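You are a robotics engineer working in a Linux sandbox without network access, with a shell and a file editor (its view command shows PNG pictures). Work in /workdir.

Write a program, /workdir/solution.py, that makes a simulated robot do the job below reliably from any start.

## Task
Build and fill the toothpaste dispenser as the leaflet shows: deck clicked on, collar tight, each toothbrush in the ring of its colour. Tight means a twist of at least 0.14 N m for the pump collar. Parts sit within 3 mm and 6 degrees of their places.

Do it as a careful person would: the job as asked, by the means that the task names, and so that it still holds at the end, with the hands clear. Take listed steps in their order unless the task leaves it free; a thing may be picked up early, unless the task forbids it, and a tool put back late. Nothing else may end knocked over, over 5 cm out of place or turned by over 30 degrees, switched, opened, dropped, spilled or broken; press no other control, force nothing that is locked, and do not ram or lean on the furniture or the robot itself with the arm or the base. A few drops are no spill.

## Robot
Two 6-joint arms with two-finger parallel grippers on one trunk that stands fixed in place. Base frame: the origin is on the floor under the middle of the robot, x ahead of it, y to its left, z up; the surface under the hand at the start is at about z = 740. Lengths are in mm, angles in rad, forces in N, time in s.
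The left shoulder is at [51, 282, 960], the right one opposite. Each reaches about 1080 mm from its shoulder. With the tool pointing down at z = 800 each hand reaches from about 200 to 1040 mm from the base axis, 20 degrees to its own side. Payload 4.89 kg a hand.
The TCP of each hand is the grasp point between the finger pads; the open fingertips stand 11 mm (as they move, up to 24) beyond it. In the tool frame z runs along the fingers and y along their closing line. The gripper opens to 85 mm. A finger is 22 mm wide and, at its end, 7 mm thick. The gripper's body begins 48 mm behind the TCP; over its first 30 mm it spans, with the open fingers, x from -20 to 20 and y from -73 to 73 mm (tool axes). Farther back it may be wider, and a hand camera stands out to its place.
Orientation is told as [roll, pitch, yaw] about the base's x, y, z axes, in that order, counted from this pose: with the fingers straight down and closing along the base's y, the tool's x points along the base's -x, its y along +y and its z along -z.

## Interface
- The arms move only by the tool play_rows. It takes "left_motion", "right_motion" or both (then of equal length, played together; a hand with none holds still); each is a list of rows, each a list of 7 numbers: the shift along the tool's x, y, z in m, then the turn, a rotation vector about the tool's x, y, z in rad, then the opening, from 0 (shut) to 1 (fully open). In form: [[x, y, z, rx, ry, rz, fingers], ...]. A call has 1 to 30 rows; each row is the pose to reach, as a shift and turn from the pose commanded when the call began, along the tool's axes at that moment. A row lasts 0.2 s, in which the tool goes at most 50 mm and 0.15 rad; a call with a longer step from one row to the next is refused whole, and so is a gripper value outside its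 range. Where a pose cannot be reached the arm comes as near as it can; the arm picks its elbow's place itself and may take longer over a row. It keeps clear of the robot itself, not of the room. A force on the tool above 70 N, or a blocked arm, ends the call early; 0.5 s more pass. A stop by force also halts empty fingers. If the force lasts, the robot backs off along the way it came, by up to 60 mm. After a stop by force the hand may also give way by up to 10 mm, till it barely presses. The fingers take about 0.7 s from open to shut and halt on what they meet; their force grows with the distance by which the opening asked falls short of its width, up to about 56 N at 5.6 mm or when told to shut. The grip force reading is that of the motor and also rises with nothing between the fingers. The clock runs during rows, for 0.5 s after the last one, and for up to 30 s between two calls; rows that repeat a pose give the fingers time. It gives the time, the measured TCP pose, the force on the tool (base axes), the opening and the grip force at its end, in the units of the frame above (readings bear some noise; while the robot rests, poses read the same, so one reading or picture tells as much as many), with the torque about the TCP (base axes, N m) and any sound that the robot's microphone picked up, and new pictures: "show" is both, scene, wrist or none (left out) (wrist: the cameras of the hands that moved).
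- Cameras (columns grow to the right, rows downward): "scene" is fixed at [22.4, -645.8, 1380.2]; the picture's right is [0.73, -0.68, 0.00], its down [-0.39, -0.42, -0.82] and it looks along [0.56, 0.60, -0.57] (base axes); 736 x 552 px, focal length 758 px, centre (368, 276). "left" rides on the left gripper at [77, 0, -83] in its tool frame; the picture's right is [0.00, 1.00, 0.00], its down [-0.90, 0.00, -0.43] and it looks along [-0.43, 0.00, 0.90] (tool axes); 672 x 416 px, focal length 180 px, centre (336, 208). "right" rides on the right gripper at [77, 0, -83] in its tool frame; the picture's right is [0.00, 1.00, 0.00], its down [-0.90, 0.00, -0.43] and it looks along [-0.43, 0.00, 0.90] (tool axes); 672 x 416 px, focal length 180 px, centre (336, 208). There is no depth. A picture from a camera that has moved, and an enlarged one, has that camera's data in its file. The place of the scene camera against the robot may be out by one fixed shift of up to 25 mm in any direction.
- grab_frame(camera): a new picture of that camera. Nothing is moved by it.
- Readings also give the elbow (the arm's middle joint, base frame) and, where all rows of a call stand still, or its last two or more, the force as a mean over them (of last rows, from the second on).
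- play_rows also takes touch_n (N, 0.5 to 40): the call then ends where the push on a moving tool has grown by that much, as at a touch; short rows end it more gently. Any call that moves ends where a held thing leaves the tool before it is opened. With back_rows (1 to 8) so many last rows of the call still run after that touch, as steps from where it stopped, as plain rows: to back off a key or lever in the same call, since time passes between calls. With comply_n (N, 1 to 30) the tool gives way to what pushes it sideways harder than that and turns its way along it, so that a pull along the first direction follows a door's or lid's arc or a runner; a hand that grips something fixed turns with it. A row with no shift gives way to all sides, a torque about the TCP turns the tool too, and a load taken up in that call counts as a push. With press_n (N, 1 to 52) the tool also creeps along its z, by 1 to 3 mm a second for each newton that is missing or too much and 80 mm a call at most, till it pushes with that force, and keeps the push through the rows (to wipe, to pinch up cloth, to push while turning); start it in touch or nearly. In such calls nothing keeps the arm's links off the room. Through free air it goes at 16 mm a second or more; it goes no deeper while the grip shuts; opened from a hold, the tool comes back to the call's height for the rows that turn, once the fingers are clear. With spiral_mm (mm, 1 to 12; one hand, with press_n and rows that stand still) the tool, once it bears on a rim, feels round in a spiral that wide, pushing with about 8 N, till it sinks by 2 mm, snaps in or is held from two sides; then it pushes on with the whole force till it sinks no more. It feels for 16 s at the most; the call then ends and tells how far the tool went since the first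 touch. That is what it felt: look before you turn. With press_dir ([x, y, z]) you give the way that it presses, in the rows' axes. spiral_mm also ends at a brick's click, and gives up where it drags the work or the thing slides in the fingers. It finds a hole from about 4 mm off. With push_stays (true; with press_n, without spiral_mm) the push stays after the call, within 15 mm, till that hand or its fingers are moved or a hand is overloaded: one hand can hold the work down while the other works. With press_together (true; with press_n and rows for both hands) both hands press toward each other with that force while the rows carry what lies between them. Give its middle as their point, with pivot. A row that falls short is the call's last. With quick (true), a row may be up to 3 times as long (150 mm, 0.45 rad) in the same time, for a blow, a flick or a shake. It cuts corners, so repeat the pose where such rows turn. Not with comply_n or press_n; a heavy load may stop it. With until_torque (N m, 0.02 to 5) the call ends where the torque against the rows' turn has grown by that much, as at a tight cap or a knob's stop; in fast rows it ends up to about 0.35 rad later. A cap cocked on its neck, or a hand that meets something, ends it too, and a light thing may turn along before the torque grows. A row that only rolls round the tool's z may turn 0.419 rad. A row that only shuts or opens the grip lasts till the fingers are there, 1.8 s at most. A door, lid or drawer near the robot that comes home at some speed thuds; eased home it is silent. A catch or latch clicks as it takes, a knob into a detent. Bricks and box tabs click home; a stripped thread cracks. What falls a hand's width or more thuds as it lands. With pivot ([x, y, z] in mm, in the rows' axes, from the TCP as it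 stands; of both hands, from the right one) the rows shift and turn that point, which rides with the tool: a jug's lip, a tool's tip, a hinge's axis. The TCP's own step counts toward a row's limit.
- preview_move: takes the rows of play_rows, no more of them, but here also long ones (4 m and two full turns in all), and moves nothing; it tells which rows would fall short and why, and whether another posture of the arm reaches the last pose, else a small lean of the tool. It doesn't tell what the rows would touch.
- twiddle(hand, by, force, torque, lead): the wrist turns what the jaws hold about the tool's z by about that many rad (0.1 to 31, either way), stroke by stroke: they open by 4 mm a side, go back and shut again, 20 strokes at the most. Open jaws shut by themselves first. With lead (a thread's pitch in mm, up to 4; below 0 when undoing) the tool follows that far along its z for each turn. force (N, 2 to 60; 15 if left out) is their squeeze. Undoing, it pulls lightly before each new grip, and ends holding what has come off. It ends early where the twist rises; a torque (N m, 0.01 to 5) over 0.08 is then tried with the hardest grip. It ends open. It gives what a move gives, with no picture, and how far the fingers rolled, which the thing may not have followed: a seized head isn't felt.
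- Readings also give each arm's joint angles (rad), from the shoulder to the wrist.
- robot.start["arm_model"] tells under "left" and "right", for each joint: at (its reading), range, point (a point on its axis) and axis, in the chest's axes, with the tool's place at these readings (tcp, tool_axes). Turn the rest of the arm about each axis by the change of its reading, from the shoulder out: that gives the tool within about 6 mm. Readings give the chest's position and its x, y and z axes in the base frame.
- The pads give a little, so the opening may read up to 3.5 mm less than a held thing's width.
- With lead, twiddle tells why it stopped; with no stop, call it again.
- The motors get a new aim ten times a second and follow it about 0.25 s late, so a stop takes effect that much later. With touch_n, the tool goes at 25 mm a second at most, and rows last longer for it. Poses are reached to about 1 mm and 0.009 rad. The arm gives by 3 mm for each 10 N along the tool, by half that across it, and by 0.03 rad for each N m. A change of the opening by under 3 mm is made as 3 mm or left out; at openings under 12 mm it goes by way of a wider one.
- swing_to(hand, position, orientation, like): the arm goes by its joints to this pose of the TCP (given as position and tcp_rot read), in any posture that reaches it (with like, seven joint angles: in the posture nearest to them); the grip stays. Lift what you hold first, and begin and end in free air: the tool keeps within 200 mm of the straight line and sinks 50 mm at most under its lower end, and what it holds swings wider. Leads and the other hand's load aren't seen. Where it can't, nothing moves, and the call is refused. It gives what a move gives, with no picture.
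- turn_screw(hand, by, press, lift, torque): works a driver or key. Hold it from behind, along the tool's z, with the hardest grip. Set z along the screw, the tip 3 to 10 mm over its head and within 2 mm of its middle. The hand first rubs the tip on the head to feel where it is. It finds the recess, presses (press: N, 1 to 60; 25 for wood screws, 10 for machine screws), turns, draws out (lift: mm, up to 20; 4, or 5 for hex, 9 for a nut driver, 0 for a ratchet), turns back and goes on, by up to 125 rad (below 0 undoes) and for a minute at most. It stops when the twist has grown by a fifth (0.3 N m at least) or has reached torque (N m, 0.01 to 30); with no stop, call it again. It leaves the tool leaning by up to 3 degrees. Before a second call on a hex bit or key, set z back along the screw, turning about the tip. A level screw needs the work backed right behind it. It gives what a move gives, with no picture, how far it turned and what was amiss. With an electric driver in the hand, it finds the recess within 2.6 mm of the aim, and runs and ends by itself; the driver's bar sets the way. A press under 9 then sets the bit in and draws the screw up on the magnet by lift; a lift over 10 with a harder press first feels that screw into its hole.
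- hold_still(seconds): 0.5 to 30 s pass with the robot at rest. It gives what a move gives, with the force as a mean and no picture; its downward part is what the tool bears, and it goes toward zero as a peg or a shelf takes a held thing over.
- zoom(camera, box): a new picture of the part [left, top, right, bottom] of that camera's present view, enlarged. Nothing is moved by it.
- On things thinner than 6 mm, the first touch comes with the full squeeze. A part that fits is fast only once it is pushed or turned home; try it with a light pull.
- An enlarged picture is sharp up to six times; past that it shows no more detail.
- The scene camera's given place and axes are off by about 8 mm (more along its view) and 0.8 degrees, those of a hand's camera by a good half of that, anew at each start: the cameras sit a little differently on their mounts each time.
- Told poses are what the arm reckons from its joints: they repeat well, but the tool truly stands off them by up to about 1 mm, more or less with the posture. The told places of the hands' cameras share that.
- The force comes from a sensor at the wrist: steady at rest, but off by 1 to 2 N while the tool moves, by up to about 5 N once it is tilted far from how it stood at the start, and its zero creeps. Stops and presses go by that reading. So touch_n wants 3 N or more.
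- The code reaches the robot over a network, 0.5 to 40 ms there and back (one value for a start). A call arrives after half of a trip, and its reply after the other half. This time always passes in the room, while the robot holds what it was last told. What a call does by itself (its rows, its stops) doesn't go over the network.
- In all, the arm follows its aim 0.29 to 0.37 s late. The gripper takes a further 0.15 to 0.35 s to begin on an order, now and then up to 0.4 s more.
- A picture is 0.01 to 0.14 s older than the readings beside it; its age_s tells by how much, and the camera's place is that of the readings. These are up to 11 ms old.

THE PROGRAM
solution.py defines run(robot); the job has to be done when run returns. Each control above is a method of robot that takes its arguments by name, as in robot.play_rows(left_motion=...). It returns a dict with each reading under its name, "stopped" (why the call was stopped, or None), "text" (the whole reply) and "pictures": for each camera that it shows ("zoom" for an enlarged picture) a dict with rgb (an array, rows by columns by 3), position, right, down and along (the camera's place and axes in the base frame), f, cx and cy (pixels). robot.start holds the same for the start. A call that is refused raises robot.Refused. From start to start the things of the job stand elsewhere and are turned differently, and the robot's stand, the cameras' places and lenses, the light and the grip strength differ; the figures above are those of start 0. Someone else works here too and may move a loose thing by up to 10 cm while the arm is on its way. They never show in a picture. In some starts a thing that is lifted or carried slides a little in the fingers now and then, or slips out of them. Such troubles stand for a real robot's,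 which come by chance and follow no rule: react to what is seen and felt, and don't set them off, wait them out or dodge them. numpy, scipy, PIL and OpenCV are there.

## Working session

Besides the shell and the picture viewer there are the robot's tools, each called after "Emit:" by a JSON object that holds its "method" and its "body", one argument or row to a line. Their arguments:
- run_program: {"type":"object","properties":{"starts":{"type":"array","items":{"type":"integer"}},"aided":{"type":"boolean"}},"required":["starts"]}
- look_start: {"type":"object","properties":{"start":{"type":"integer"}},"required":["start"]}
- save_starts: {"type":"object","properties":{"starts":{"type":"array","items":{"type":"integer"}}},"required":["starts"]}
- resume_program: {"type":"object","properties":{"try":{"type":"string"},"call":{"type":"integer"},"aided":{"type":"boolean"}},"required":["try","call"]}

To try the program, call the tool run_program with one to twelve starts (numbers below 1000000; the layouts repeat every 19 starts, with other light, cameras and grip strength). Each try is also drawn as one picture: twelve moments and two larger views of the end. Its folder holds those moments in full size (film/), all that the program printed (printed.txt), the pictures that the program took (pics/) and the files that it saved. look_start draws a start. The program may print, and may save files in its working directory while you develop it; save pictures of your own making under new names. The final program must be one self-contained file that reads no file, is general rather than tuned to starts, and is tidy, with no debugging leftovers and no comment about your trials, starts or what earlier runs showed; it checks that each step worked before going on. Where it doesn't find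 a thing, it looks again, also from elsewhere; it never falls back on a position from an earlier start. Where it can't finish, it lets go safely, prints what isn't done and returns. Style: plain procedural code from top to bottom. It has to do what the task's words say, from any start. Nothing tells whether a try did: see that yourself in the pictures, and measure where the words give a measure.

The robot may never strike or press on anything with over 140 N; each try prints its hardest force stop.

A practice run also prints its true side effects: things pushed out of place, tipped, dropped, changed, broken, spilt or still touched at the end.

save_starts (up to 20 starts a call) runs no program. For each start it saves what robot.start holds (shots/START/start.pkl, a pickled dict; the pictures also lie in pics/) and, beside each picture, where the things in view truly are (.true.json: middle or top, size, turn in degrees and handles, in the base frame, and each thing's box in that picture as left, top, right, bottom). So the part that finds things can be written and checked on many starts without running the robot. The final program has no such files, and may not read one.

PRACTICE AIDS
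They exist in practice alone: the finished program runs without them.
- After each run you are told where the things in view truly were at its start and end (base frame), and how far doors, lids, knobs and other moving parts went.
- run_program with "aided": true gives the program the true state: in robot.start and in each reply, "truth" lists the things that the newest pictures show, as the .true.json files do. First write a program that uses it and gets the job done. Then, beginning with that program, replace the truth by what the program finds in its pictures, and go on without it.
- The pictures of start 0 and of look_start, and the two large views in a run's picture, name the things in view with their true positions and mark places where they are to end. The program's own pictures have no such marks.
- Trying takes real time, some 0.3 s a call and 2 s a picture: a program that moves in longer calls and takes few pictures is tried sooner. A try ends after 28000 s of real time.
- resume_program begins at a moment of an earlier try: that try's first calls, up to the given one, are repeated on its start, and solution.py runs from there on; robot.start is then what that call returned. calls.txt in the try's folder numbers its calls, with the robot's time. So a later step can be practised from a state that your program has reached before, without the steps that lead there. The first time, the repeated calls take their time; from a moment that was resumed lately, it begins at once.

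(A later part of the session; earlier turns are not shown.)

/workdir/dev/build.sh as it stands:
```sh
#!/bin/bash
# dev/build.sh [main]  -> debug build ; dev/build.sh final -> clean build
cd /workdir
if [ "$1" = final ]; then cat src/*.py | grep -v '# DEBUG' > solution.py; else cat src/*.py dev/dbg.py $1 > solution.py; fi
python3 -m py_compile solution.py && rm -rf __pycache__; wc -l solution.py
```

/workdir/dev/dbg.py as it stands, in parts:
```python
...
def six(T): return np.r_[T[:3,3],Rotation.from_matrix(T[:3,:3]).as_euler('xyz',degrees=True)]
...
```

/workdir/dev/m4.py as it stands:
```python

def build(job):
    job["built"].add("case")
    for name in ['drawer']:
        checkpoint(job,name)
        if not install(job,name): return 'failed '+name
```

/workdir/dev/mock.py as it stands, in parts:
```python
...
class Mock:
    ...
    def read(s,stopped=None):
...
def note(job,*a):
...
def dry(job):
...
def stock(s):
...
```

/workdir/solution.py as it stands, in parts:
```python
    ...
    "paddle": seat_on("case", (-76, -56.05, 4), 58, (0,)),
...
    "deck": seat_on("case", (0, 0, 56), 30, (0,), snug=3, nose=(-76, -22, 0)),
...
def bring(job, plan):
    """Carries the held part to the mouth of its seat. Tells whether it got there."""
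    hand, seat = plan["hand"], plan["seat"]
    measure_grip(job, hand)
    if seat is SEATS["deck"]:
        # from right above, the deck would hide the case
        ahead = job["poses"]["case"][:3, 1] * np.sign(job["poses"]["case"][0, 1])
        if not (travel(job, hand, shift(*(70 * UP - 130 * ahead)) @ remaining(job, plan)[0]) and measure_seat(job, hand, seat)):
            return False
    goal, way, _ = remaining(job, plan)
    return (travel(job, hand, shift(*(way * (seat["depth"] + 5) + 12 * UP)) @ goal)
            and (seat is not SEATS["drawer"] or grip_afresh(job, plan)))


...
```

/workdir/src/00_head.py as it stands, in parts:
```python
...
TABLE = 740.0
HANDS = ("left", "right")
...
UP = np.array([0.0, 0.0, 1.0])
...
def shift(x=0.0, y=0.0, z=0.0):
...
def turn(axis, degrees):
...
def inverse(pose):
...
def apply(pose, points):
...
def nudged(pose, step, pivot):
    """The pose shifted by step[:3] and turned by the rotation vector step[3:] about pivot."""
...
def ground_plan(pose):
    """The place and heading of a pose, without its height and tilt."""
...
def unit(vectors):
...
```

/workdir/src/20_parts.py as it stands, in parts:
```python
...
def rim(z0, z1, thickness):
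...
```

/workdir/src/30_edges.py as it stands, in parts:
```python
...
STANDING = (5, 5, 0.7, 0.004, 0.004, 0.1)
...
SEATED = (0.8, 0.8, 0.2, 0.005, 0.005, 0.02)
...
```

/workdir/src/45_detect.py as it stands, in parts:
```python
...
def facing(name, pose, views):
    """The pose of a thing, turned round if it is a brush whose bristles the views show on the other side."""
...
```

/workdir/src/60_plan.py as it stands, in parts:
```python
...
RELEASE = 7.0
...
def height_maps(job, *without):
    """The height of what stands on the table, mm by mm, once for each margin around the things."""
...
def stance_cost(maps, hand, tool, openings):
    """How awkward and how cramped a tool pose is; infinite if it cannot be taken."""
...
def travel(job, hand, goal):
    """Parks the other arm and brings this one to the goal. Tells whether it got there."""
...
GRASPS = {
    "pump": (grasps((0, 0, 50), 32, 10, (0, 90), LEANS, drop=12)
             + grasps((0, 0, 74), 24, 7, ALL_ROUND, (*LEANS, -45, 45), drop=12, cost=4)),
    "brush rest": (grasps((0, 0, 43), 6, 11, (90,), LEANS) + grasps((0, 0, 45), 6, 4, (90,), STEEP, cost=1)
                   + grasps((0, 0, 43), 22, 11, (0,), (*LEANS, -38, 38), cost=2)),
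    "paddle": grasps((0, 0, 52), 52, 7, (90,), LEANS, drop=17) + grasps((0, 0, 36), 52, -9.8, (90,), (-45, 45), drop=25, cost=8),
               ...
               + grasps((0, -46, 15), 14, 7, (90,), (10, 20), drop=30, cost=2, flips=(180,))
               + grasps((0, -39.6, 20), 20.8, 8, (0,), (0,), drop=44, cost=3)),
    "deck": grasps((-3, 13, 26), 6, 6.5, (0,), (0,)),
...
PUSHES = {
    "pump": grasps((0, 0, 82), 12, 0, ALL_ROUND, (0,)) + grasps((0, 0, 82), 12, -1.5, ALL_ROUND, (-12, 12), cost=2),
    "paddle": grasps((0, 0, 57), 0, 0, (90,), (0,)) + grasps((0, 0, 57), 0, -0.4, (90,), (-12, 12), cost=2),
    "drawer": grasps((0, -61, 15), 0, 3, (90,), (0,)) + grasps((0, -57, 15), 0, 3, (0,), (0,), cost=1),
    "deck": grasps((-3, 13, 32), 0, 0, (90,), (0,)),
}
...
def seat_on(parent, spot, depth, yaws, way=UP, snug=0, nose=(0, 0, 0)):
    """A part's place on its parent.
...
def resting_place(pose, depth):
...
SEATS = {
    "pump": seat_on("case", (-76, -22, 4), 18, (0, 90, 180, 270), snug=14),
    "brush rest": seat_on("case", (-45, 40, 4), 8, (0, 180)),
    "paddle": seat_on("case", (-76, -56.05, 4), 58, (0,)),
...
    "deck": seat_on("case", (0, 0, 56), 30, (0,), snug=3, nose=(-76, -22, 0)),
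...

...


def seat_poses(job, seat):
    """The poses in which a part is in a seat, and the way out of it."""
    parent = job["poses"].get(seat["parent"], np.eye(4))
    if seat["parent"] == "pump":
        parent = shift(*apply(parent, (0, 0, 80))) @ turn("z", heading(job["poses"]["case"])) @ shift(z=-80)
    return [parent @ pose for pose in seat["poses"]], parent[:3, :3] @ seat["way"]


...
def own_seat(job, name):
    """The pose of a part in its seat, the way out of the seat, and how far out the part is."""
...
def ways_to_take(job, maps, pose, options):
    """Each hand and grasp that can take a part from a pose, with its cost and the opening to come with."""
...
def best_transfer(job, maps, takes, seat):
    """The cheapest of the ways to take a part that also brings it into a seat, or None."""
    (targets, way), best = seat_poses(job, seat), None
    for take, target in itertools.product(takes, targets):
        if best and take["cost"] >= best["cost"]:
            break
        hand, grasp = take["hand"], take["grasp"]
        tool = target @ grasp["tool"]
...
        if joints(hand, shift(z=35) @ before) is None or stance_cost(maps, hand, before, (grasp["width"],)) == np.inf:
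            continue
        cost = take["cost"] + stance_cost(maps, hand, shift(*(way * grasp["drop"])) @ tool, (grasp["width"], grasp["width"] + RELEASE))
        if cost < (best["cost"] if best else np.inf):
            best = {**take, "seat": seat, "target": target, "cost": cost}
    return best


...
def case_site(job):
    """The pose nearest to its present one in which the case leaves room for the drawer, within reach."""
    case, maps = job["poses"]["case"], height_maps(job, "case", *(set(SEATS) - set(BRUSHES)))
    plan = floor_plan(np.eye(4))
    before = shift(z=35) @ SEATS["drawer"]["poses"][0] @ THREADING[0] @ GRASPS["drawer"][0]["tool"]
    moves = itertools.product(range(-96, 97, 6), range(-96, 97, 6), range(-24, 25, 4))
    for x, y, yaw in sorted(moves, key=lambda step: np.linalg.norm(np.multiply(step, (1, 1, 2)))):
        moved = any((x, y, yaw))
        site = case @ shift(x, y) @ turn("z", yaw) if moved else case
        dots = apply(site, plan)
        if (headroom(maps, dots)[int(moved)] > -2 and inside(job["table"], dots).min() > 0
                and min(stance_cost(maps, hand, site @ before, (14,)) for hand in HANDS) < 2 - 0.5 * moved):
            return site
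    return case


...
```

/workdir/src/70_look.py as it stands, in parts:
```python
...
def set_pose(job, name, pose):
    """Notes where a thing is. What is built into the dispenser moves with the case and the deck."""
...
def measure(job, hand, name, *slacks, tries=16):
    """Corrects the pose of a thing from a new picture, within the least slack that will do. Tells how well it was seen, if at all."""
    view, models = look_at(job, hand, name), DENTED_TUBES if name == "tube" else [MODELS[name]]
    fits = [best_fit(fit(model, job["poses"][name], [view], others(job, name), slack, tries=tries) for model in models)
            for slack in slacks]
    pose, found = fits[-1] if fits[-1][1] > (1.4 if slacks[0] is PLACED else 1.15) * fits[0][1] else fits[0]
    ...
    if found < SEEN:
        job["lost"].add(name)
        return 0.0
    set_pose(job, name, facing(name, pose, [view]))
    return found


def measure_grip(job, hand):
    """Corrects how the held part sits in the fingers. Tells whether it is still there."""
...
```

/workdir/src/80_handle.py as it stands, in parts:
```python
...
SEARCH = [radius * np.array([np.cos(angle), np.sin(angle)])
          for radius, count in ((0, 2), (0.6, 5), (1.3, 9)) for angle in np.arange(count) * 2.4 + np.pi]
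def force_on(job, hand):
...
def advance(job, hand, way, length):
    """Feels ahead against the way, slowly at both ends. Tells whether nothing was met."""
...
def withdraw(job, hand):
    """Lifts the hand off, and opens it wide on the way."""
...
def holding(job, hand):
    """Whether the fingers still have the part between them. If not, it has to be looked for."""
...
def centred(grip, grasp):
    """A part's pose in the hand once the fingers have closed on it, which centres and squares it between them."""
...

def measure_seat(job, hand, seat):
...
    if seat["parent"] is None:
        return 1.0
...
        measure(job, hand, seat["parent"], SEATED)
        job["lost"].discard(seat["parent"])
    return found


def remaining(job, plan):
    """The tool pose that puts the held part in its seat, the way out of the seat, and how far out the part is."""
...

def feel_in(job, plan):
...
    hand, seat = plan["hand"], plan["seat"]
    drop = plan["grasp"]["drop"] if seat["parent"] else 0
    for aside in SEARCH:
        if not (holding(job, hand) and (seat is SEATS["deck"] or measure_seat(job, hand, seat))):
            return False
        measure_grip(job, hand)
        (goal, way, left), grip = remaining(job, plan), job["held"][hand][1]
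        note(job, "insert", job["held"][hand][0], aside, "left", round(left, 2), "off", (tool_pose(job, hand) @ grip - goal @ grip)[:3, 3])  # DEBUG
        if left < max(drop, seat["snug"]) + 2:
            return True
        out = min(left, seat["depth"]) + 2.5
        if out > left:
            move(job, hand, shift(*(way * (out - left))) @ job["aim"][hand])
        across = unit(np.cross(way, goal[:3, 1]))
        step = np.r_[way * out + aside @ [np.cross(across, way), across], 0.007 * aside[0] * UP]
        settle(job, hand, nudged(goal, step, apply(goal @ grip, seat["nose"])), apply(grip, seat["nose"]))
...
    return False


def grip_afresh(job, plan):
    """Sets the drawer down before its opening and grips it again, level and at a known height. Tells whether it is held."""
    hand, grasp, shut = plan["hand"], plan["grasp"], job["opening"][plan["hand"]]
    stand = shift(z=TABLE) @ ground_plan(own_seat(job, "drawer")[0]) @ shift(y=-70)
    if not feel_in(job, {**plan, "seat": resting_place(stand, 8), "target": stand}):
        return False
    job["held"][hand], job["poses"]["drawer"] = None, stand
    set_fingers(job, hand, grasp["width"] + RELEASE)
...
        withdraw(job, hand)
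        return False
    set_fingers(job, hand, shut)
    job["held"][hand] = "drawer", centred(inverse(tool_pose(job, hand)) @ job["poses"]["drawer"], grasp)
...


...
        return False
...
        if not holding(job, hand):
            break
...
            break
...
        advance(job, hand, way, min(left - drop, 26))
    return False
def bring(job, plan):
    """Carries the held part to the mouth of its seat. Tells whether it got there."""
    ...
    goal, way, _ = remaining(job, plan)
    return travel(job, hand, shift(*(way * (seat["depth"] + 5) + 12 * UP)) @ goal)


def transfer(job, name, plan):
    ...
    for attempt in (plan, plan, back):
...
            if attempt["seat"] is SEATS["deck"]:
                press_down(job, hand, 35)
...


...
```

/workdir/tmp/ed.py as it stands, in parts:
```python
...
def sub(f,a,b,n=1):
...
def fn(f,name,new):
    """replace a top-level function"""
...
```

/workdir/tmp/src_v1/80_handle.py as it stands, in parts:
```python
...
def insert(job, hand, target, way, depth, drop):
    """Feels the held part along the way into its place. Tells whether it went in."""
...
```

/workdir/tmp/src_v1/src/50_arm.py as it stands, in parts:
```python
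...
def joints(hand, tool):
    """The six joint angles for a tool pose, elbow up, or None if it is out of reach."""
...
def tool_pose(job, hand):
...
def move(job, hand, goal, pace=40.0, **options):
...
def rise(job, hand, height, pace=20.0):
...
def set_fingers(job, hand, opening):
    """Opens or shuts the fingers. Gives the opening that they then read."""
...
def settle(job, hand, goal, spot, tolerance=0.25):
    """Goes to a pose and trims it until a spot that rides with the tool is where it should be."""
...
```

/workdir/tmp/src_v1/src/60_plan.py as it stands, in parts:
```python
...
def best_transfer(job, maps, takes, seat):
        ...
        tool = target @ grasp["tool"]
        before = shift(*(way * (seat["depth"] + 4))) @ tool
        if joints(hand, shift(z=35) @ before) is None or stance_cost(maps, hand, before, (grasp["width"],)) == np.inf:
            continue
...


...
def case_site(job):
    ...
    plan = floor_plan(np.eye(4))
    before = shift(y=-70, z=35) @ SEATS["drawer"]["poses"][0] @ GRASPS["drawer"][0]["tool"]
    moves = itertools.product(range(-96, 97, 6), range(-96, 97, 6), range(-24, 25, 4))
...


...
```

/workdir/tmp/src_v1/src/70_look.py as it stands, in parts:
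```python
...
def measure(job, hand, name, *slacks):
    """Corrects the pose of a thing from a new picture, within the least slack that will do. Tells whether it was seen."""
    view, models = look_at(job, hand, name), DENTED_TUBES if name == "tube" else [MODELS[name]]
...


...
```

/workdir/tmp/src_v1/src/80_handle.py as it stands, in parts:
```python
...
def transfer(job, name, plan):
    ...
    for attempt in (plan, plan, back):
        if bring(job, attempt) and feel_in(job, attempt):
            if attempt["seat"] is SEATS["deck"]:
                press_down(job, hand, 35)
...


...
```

View /workdir/tmp/o.png

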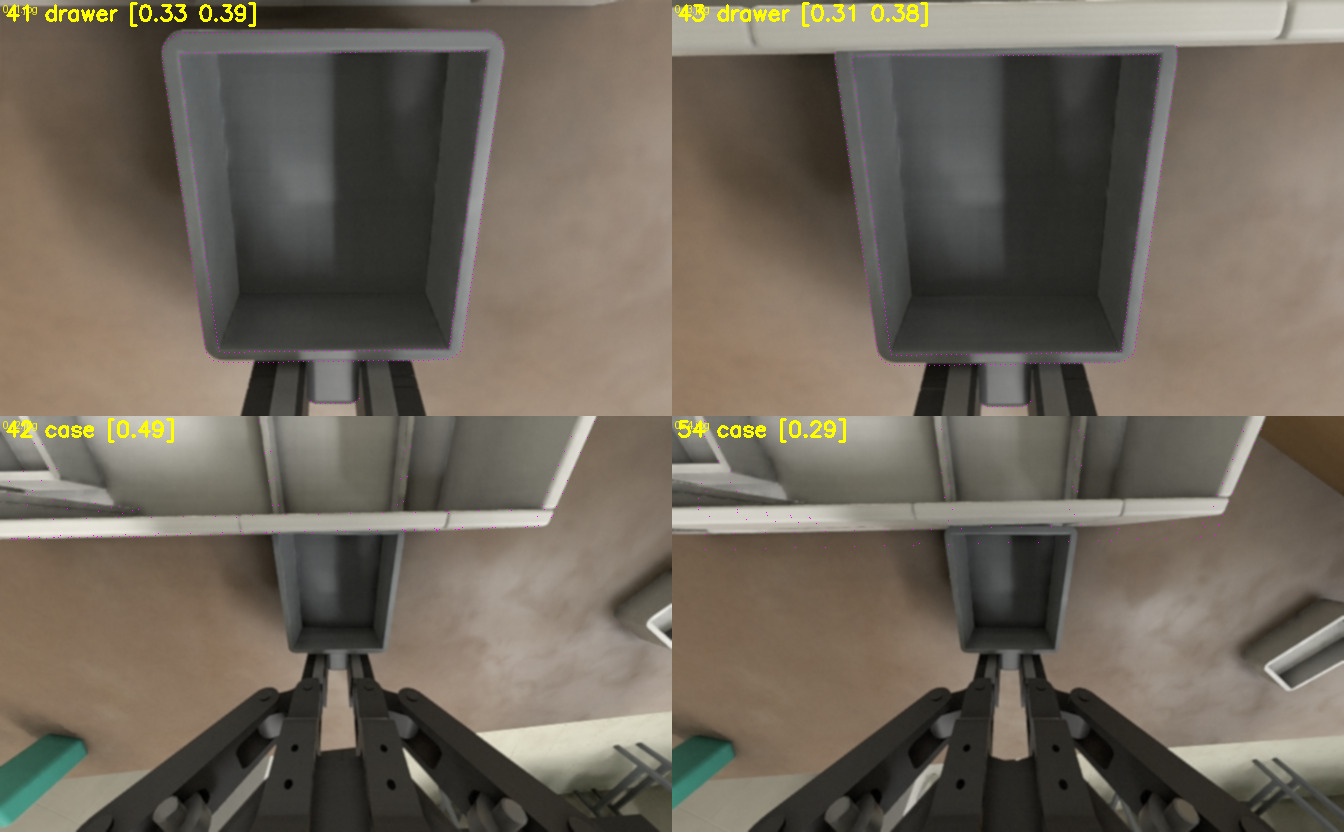

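```bash
cd /workdir && cat > tmp/e.py <<'E'
from ed import *
sub('60_plan.py','''"drawer": seat_on("case", (60, -31, 4.5), 64, (0,), (0, -1, 0), nose=(0, 32, 15)),''','''"drawer": seat_on("case", (60, -31, 4), 64, (0,), (0, -1, 0), nose=(0, 32, 0)),''')
sub('60_plan.py','''

def seat_poses(job, seat):''','''
# the drawer's way over the sill, from its seat: nose up into the opening, nose down onto the sill, and level
THREADING = [shift(0, 32 - out, height) @ turn("x", tilt) @ shift(y=-32)
             for out, height, tilt in ((68, 1.5, 4), (60.5, 1.5, 4), (60.5, -0.8, 2.2), (58, -0.8, 0), (55, -0.2, 0))]


def seat_poses(job, seat):''')
sub('60_plan.py','''        before = shift(*(way * (seat["depth"] + 4))) @ tool
''','''        before = target @ THREADING[0] @ grasp["tool"] if seat is SEATS["drawer"] else shift(*(way * (seat["depth"] + 4))) @ tool
''')
sub('60_plan.py','''shift(y=-70, z=35) @ SEATS["drawer"]["poses"][0] @ GRASPS''','''shift(z=35) @ SEATS["drawer"]["poses"][0] @ THREADING[0] @ GRASPS''')
sub('70_look.py','''within the least slack that will do. Tells whether it was seen."""''','''within the least slack that will do. Tells how well it was seen, if at all."""''')
sub('70_look.py','''        job["lost"].add(name)
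        return False
    set_pose(job, name, facing(name, pose, [view]))
    return True
''','''        job["lost"].add(name)
        return 0.0
    set_pose(job, name, facing(name, pose, [view]))
    return found
''')
fn('80_handle.py','measure_seat','''def measure_seat(job, hand, seat):
    """Corrects the pose of what a seat belongs to. Tells how well that was seen, if it is still about where it was."""
    if seat["parent"] is None:
        return 1.0
    found = measure(job, hand, "deck" if "deck" in job["built"] else "case", STANDING, tries=32)
    if found and seat["parent"] not in ("case", "deck"):
        measure(job, hand, seat["parent"], SEATED)
        job["lost"].discard(seat["parent"])
    return found
''')
fn('80_handle.py','feel_in','''def feel_in(job, plan):
    """Feels the held part down into its seat, trying a little aside where it meets the rim. Tells whether it went in."""
    hand, seat = plan["hand"], plan["seat"]
    drop = plan["grasp"]["drop"] if seat["parent"] else 0
    for aside in SEARCH:
        if not (holding(job, hand) and (seat is SEATS["deck"] or measure_seat(job, hand, seat))):
            return False
        measure_grip(job, hand)
        (goal, way, left), grip = remaining(job, plan), job["held"][hand][1]
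        note(job, "insert", job["held"][hand][0], aside, "left", round(left, 2), "off", (tool_pose(job, hand) @ grip - goal @ grip)[:3, 3])  # DEBUG
        if left < max(drop, seat["snug"]) + 2:
            return True
        out = min(left, seat["depth"]) + 2.5
        if out > left:
            move(job, hand, shift(*(way * (out - left))) @ job["aim"][hand])
        across = unit(np.cross(way, goal[:3, 1]))
        step = np.r_[way * out + aside @ [np.cross(across, way), across], 0.007 * aside[0] * UP]
        settle(job, hand, nudged(goal, step, apply(goal @ grip, seat["nose"])), apply(grip, seat["nose"]))
        advance(job, hand, way, out - (drop or -1.5))
    return False
''')
fn('80_handle.py','grip_afresh','''def grip_afresh(job, plan):
    """Sets the drawer down before its opening and grips it again, level and at a known height. Tells whether it is held."""
    hand, grasp, shut = plan["hand"], plan["grasp"], job["opening"][plan["hand"]]
    stand = shift(z=TABLE) @ ground_plan(own_seat(job, "drawer")[0]) @ shift(y=-70)
    if not feel_in(job, {**plan, "seat": resting_place(stand, 8), "target": stand}):
        return False
    job["held"][hand], job["poses"]["drawer"] = None, stand
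    set_fingers(job, hand, grasp["width"] + RELEASE)
    settle(job, hand, stand @ grasp["tool"], np.zeros(3), 0.4)
    if not measure(job, hand, "drawer", STANDING):
        withdraw(job, hand)
        return False
    set_fingers(job, hand, shut)
    job["held"][hand] = "drawer", centred(inverse(tool_pose(job, hand)) @ job["poses"]["drawer"], grasp)
    return rise(job, hand, 4, 3) and holding(job, hand)


def slide_in(job, plan):
    """Leads the held drawer over the sill and along its runners, checking that the case stays behind. Tells whether it went in."""
    hand, seat, drop = plan["hand"], plan["seat"], plan["grasp"]["drop"]
    if not (measure_seat(job, hand, seat) and grip_afresh(job, plan) and (clear := measure_seat(job, hand, seat))):
        return False
    (target, way, _), grip = own_seat(job, "drawer"), job["held"][hand][1]
    tools = [target @ step @ inverse(grip) for step in THREADING]
    settle(job, hand, tools[0], apply(grip, seat["nose"]))
    trim = job["aim"][hand] @ inverse(tools[0])
    for tool in tools[1:]:
        move(job, hand, trim @ tool, 1.2, touch_n=8)
        note(job, "thread", six(inverse(tool @ grip @ shift(y=32)) @ tool_pose(job, hand) @ grip @ shift(y=32)), force_on(job, hand))  # DEBUG
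    for _ in range(5):
        if not holding(job, hand):
            break
        if measure_seat(job, hand, seat) < 0.7 * clear:
            job["lost"].add("case")
            break
        left = remaining(job, plan)[2]
        note(job, "insert drawer [0 0] left", round(left, 2), "off", (tool_pose(job, hand) @ grip - own_seat(job, "drawer")[0])[:3, 3])  # DEBUG
        if not drop + 2 < left < seat["depth"] - 3:
            return left <= drop + 2
        advance(job, hand, way, min(left - drop, 26))
    return False
''')
sub('80_handle.py','''    return (travel(job, hand, shift(*(way * (seat["depth"] + 5) + 12 * UP)) @ goal)
            and (seat is not SEATS["drawer"] or grip_afresh(job, plan)))
''','''    return travel(job, hand, shift(*(way * (seat["depth"] + 5) + 12 * UP)) @ goal)
''')
sub('80_handle.py','''        if bring(job, attempt) and feel_in(job, attempt):
''','''        insert = slide_in if attempt["seat"] is SEATS["drawer"] else feel_in
        if bring(job, attempt) and insert(job, attempt):
''')
E
(cd tmp && python3 e.py); cat dev/mock.py | head -70
```

```text
# kinematic dry run: real planning and motion code, perfect perception and contacts
exec(open('/workdir/dev/all.py').read())
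class Mock:
    class Refused(Exception): pass
    def __init__(s,job): s.job=job;job['jolted']=True;job['held askew']=False;s.T={h:job['aim'][h].copy() for h in HANDS};s.w={h:85. for h in HANDS};s.t=0;s.width=0;s.turned=0
    def read(s,stopped=None):
        r={'t':s.t,'stopped':stopped,'text':'snap'}
        for h in HANDS:
            r[h+'_position']=s.T[h][:3,3];r[h+'_tcp_rot']=Rotation.from_matrix((s.T[h]@DOWN)[:3,:3]).as_euler('xyz');r[h+'_contact_force']=[0,0,0]
            r[h+'_moment']=[0,0,.3*(s.turned>18 and s.w[h]<39)];r[h+'_gripper_width']=s.w[h];r[h+'_gripper_force']=0
        return r
    def hold_still(s,seconds): s.t+=seconds;return s.read()
    def play_rows(s,**k):
        h='left' if 'left_motion' in k else 'right';B=s.T[h];assert len(k[h+'_motion'])<=30
        for r in k[h+'_motion']:
            T=B@nudged(np.eye(4),np.r_[np.array(r[:3])*1000,r[3:6]],np.zeros(3));d=inverse(s.T[h])@T
            assert np.linalg.norm(d[:3,3])<=50 and np.linalg.norm(rotation_vector(d))<=.15,('step',six(d))
            if joints(h,T) is None: s.job.setdefault('unreach',set()).add(s.job.get('now'))
            s.T[h]=T;s.t+=.2
            w=r[6]*85;s.w[h]=max(w,s.width) if s.w[h]>=s.width-1e-6 else w
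            if 'until_torque' in k:
                s.turned+=np.linalg.norm(rotation_vector(d))
                if s.turned>18: return s.read('torque')
        s.t+=.5;return s.read()
LOG=[]
def note(job,*a):
    if a[0]=='=== transfer' and (a[3]>3.5 or not a[-1]): LOG.append(f"{a[1][:3]}{'' if a[-1] else '*'}:{a[2][0]}{a[3]:.0f}")
    if a[0]=='pushed' and a[2]: LOG.append(f'P{a[1][0]}{a[2]:.0f}')
    if a[0]=='=== slide case': LOG.append(f'SLIDE{a[1] and a[1][0]}{a[2][[0,1,5]].round()}')
    if a[0]=='stroke' and a[1]<150 and f'S{a[1]}' not in LOG: LOG.append(f'S{a[1]}')
def checkpoint(job,name): job['now']=name
def measure(job,hand,name,*a): job['lost'].discard(name);return True
def measure_grip(job,hand): return True
def heard(job,hand): pass
def inspect(job): return []
def face_right(*a): return True
_take,_push,_tighten,_route=take,push_home,tighten,route
def take(job,name,plan): job['robot'].width=plan['grasp']['width'];return _take(job,name,plan)
def push_home(job,name): job['robot'].width=0;return _push(job,name)
_square,_slide=square,slide_case
def square(job,*a):
    job['robot'].width=0;r=_square(job,*a)
    if not r: LOG.append('NOPINCH '+a[0])
    return r
_finish=finish
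def finish(job,name): job['held askew']=True;return _finish(job,name)
def slide_case(job,*a): job['robot'].width=4;return _slide(job,*a)
def find_again(job,name): LOG.append('FIND');job['lost'].discard(name);return True
def tighten(job): job['robot'].width=38;return _tighten(job)
def route(job,hand,goal):
    r=_route(job,hand,goal)
    if r is None: LOG.append('NOROUTE')
    return r
def dry(job):
    job['robot']=Mock(job);job['reading']=job['robot'].read();job['built']=set();job['clicked']=True;job['homes']={};LOG.clear();t=time.time()
    r=build(job);stand_down(job);return f"{' '.join(LOG)} | {r} {job.get('unreach','')} {job['robot'].t:.0f}s cpu{time.time()-t:.0f}"
BASE=pickle.load(open('/workdir/runs/025_start8/cp/pump.pkl','rb'))
import copy
def stock(s):
    fs=sorted(f for f in glob.glob('/workdir/runs/*/cp/pump.pkl') if int(f.split('start')[1].split('/')[0].split('_')[0])%19==s)
    if not fs: return None
    j=pickle.load(open(fs[-1],'rb'))
    if int(fs[-1].split('/')[3][:3])<26:
        p=j['poses']['leaflet']@shift(0,95,0);j['poses']['leaflet']=p@turn('z',180) if p[0,1]<0 else p
    return j
def random_layout(seed):
    r=np.random.default_rng(seed);U=r.uniform;j=copy.deepcopy(BASE);x0=U(310,520);yc=U(-165,45);P=j['poses']={}
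    j['table']=np.array([[x0,yc-680],[x0+695,yc+680]])
    def hull(n,T): return cv2.convexHull(apply(T,MODELS[n]['faces']).reshape(-1,3)[:,:2].astype(np.float32))
    def gap(a,b): return min(-cv2.pointPolygonTest(q,tuple(map(float,p[0])),True) for u,q in((a,b),(b,a)) for p in u) if cv2.intersectConvexConvex(a,b)[0]==0 else -1
```

```bash
cd /workdir && export OMP_NUM_THREADS=1 && sed -i 's/^def measure(job,hand,name,\*a):/def measure(job,hand,name,*a,**k):/' dev/mock.py && tail -8 dev/mock.py | cut -c1-200; (python3 dev/mock.py 0 1 2 3 4 5 6 7 8 9 > tmp/a.txt 2>&1 & python3 dev/mock.py 10 11 12 13 14 15 16 17 18 > tmp/b.txt 2>&1; wait); cat tmp/a.txt tmp/b.txt | cut -c1-140; dev/build.sh dev/m4.py
```

```text
    except ValueError: return random_layout(seed+100000)
    P['paddle']=P['paddle block']@shift(0,-45,4)
    for k,c in enumerate(('yellow','blue','red','green')): P[c+' brush']=P['brush block']@shift(45*k-67.5,0,4)
    return j
if __name__=='__main__':
    for s in map(int,sys.argv[1:]):
        j=stock(s) if s<19 else random_layout(s)
        if j: print(s,six(j['poses']['case'])[[0,1,5]].round(),dry(j),flush=True)
0 [566.   4.  87.] tub*:l8 tub:l5 | None  827s cpu18
1 [677. -99. -87.] dec*:r0 tub:l6 | None  843s cpu12
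2 [ 777. -165.  -97.] bru:l4 dec*:r0 tub:l5 | None  836s cpu11
3 [ 638. -152. -103.] dec*:r0 tub:l6 | None  824s cpu12
4 [609. -28. -93.] dec*:r0 tub:l5 | None  858s cpu12
5 [593.  14. -86.] dec*:l0 dra:l4 fir*:r0 sec*:r0 tub*:l9 tub:l6 | None  871s cpu89
6 [ 743.  -39. -106.] dec*:r0 tub:l5 | None  828s cpu11
7 [ 756.   12. -112.] dec*:l0 tub:l5 | None  821s cpu11
8 [ 624. -143.  -81.] dec*:r0 tub:l6 | None  828s cpu12
9 [ 774. -211.   78.] pum:l7 dec*:r0 SLIDEr[-6. 12. -4.] dra:r5 tub*:l8 tub:l6 | None {'pump'} 870s cpu18
10 [654. -93. -97.] dec*:l1 tub:l5 | None  809s cpu12
11 [757.  -1. -93.] dec*:l0 tub:l6 | None  828s cpu11
12 [750. -81. -93.] dec*:l1 tub:l5 | None  813s cpu11
13 [762. -46.  87.] dec*:r0 SLIDEr[12. 24. 16.] tub:l6 red:r5 yel:r5 gre:r4 blu:r4 | None  926s cpu13
14 [664. -70.  93.] SLIDEl[ 0. 12.  0.] tub*:l8 tub:l5 | None  889s cpu18
15 [746. -52. -99.] dec*:l1 tub:l5 | None  838s cpu12
16 [ 643. -134.   65.] SLIDEl[-6.  6.  4.] tub:l6 | None  830s cpu11
17 [666.  63. -87.] dec*:l0 tub:l5 | None  825s cpu12
18 [612.  36. -91.] dec*:l0 tub:l6 | None  799s cpu12
2212 solution.py
```

```bash
cd /workdir && export OMP_NUM_THREADS=1 && cat > tmp/g9.py <<'E'
__name__='x'
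exec(open('/workdir/dev/mock.py').read())
_n=note
def note(job,*a):
    if a[0] in('=== transfer','pushed') and job['now'] in('drawer','first beaker','second beaker'): print(job['now'],*a)
_m=make_room
def make_room(job,name): print('make room',name);return _m(job,name)
dry(stock(5))
E
python3 tmp/g9.py
```

```text
drawer === transfer deck left 0.1 28 [ -3.   13.   44.1 180.    0.  180. ] None
drawer === transfer drawer left 4.5 42.8 [ -0.   -39.6   36.44 180.     0.     0.  ] case
make room drawer
drawer === transfer first beaker right 0.0 76 [ -0.    -0.    82.45 180.     0.    60.  ] None
make room drawer
drawer === transfer second beaker right 0.0 76 [ -0.    -0.    82.45 180.    -0.    30.  ] None
drawer pushed right 0.0 -1.3999999999997044
first beaker === transfer first beaker right 0.0 76 [ -0.    -0.    82.45 180.     0.    60.  ] deck
second beaker === transfer second beaker left 0.0 76 [  0.    -0.    82.45 180.     0.   -30.  ] deck
```

```bash
cd /workdir && export OMP_NUM_THREADS=1 && cat > tmp/g9.py <<'E'
__name__='x'
exec(open('/workdir/dev/mock.py').read())
j=stock(5);j['failed']=[];del j['poses']['deck'];maps=height_maps(j,'drawer');T=own_seat(j,'drawer')[0]
for g in GRASPS['drawer']:
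    for h in HANDS:
        print(h,g['drop'],[round(t['cost'],1) for t in ways_to_take(j,maps,j['poses']['drawer'],[g]) if t['hand']==h],[round(stance_cost(maps,h,T@s@g['tool'],(g['width'],g['width']+7)),1) for s in (shift(y=-70,z=-4),shift(y=-68),THREADING[0],shift(y=-g['drop']))])
for p in PUSHES['drawer']:
    for h in HANDS: print(h,[round(stance_cost(maps,h,T@shift(y=-d)@p['tool'],(0,)),1) for d in (0,20,42,50,56)])
E
python3 tmp/g9.py
```

```text
left 8 [np.float64(0.5)] [np.float64(inf), np.float64(inf), np.float64(inf), np.float64(1.4)]
right 8 [np.float64(2.4)] [np.float64(inf), np.float64(inf), np.float64(inf), np.float64(1.5)]
left 30 [np.float64(2.3)] [np.float64(4.4), np.float64(1.6), np.float64(inf), np.float64(0.4)]
right 30 [np.float64(4.2)] [np.float64(4.4), np.float64(1.6), np.float64(inf), np.float64(0.4)]
left 30 [np.float64(2.7)] [np.float64(1.0), np.float64(1.0), np.float64(0.8), np.float64(1.9)]
right 30 [np.float64(4.5)] [np.float64(1.0), np.float64(1.0), np.float64(0.9), np.float64(1.9)]
left 44 [np.float64(3.2)] [np.float64(1.3), np.float64(1.3), np.float64(1.3), np.float64(1.3)]
right 44 [np.float64(5.2)] [np.float64(1.4), np.float64(1.4), np.float64(1.4), np.float64(1.4)]
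left 44 [np.float64(3.1)] [np.float64(1.4), np.float64(1.4), np.float64(1.4), np.float64(1.4)]
right 44 [np.float64(4.9)] [np.float64(1.3), np.float64(1.3), np.float64(1.3), np.float64(1.3)]
left [np.float64(0.4), np.float64(0.1), np.float64(1.3), np.float64(inf), np.float64(inf)]
right [np.float64(0.3), np.float64(0.0), np.float64(1.2), np.float64(inf), np.float64(inf)]
left [np.float64(0.5), np.float64(0.2), np.float64(1.4), np.float64(inf), np.float64(inf)]
right [np.float64(0.6), np.float64(0.3), np.float64(1.5), np.float64(inf), np.float64(inf)]
left [np.float64(inf), np.float64(0.4), np.float64(1.3), np.float64(1.3), np.float64(1.3)]
right [np.float64(inf), np.float64(0.5), np.float64(1.4), np.float64(1.4), np.float64(1.4)]
left [np.float64(inf), np.float64(0.5), np.float64(1.4), np.float64(1.4), np.float64(1.4)]
right [np.float64(inf), np.float64(0.4), np.float64(1.3), np.float64(1.3), np.float64(1.3)]
```

```bash
cd /workdir && export OMP_NUM_THREADS=1 && cat > tmp/e.py <<'E'
from ed import *
sub('60_plan.py','drop=44, cost=3)','drop=44, cost=4)')
sub('60_plan.py','''# the drawer's way over the sill, from its seat: nose up into the opening, nose down onto the sill, and level
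THREADING = [shift(0, 32 - out, height) @ turn("x", tilt) @ shift(y=-32)
             for out, height, tilt in ((68, 1.5, 4), (60.5, 1.5, 4), (60.5, -0.8, 2.2), (58, -0.8, 0), (55, -0.2, 0))]
''','''# the drawer's way in, told from its seat: off the table, nose up into the opening, nose down onto the sill, and level
THREADING = [shift(0, 32 - out, height) @ turn("x", tilt) @ shift(y=-32)
             for out, height, tilt in ((69, -4, 0), (68, 1.5, 4), (60.5, 1.5, 4), (60.5, -0.8, 2.2), (58, -0.8, 0), (55, -0.2, 0))]
''')
sub('60_plan.py','''        before = target @ THREADING[0] @ grasp["tool"] if seat is SEATS["drawer"] else shift(*(way * (seat["depth"] + 4))) @ tool
        if joints(hand, shift(z=35) @ before) is None or stance_cost(maps, hand, before, (grasp["width"],)) == np.inf:
            continue
''','''        befores = [target @ step @ grasp["tool"] for step in THREADING[:2]] if seat is SEATS["drawer"] else [shift(z=seat["depth"] + 4) @ tool]
        if any(joints(hand, shift(z=35) @ pose) is None or stance_cost(maps, hand, pose, (grasp["width"],)) == np.inf for pose in befores):
            continue
''')
sub('60_plan.py','@ THREADING[0] @ GRASPS','@ THREADING[1] @ GRASPS')
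sub('80_handle.py','''shift(z=TABLE) @ ground_plan(own_seat(job, "drawer")[0]) @ shift(y=-70)''','''own_seat(job, "drawer")[0] @ THREADING[0]''')
sub('80_handle.py','for step in THREADING]','for step in THREADING[1:]]')
E
(cd tmp && python3 e.py);  (python3 dev/mock.py 0 5 9  > tmp/a.txt 2>&1 & python3 dev/mock.py 13 14 16 > tmp/b.txt 2>&1; wait); cat tmp/a.txt tmp/b.txt | cut -c1-140; dev/build.sh dev/m4.py
```

```text
0 [566.   4.  87.] tub*:l8 tub:l5 | None  826s cpu19
5 [593.  14. -86.] dec*:l0 dra:l5 tub*:l9 tub:l6 | None  820s cpu17
9 [ 774. -211.   78.] pum:l7 dec*:r0 SLIDEr[-6. 12. -4.] dra:r6 tub*:l8 tub:l6 | None {'pump'} 870s cpu19
13 [762. -46.  87.] dec*:r0 SLIDEr[12. 24. 16.] tub:l6 red:r5 yel:r5 gre:r4 blu:r4 | None  926s cpu15
14 [664. -70.  93.] SLIDEl[ 0. 12.  0.] tub*:l8 tub:l5 | None  889s cpu18
16 [ 643. -134.   65.] SLIDEl[-6.  6.  4.] tub:l6 | None  830s cpu11
2212 solution.py
```

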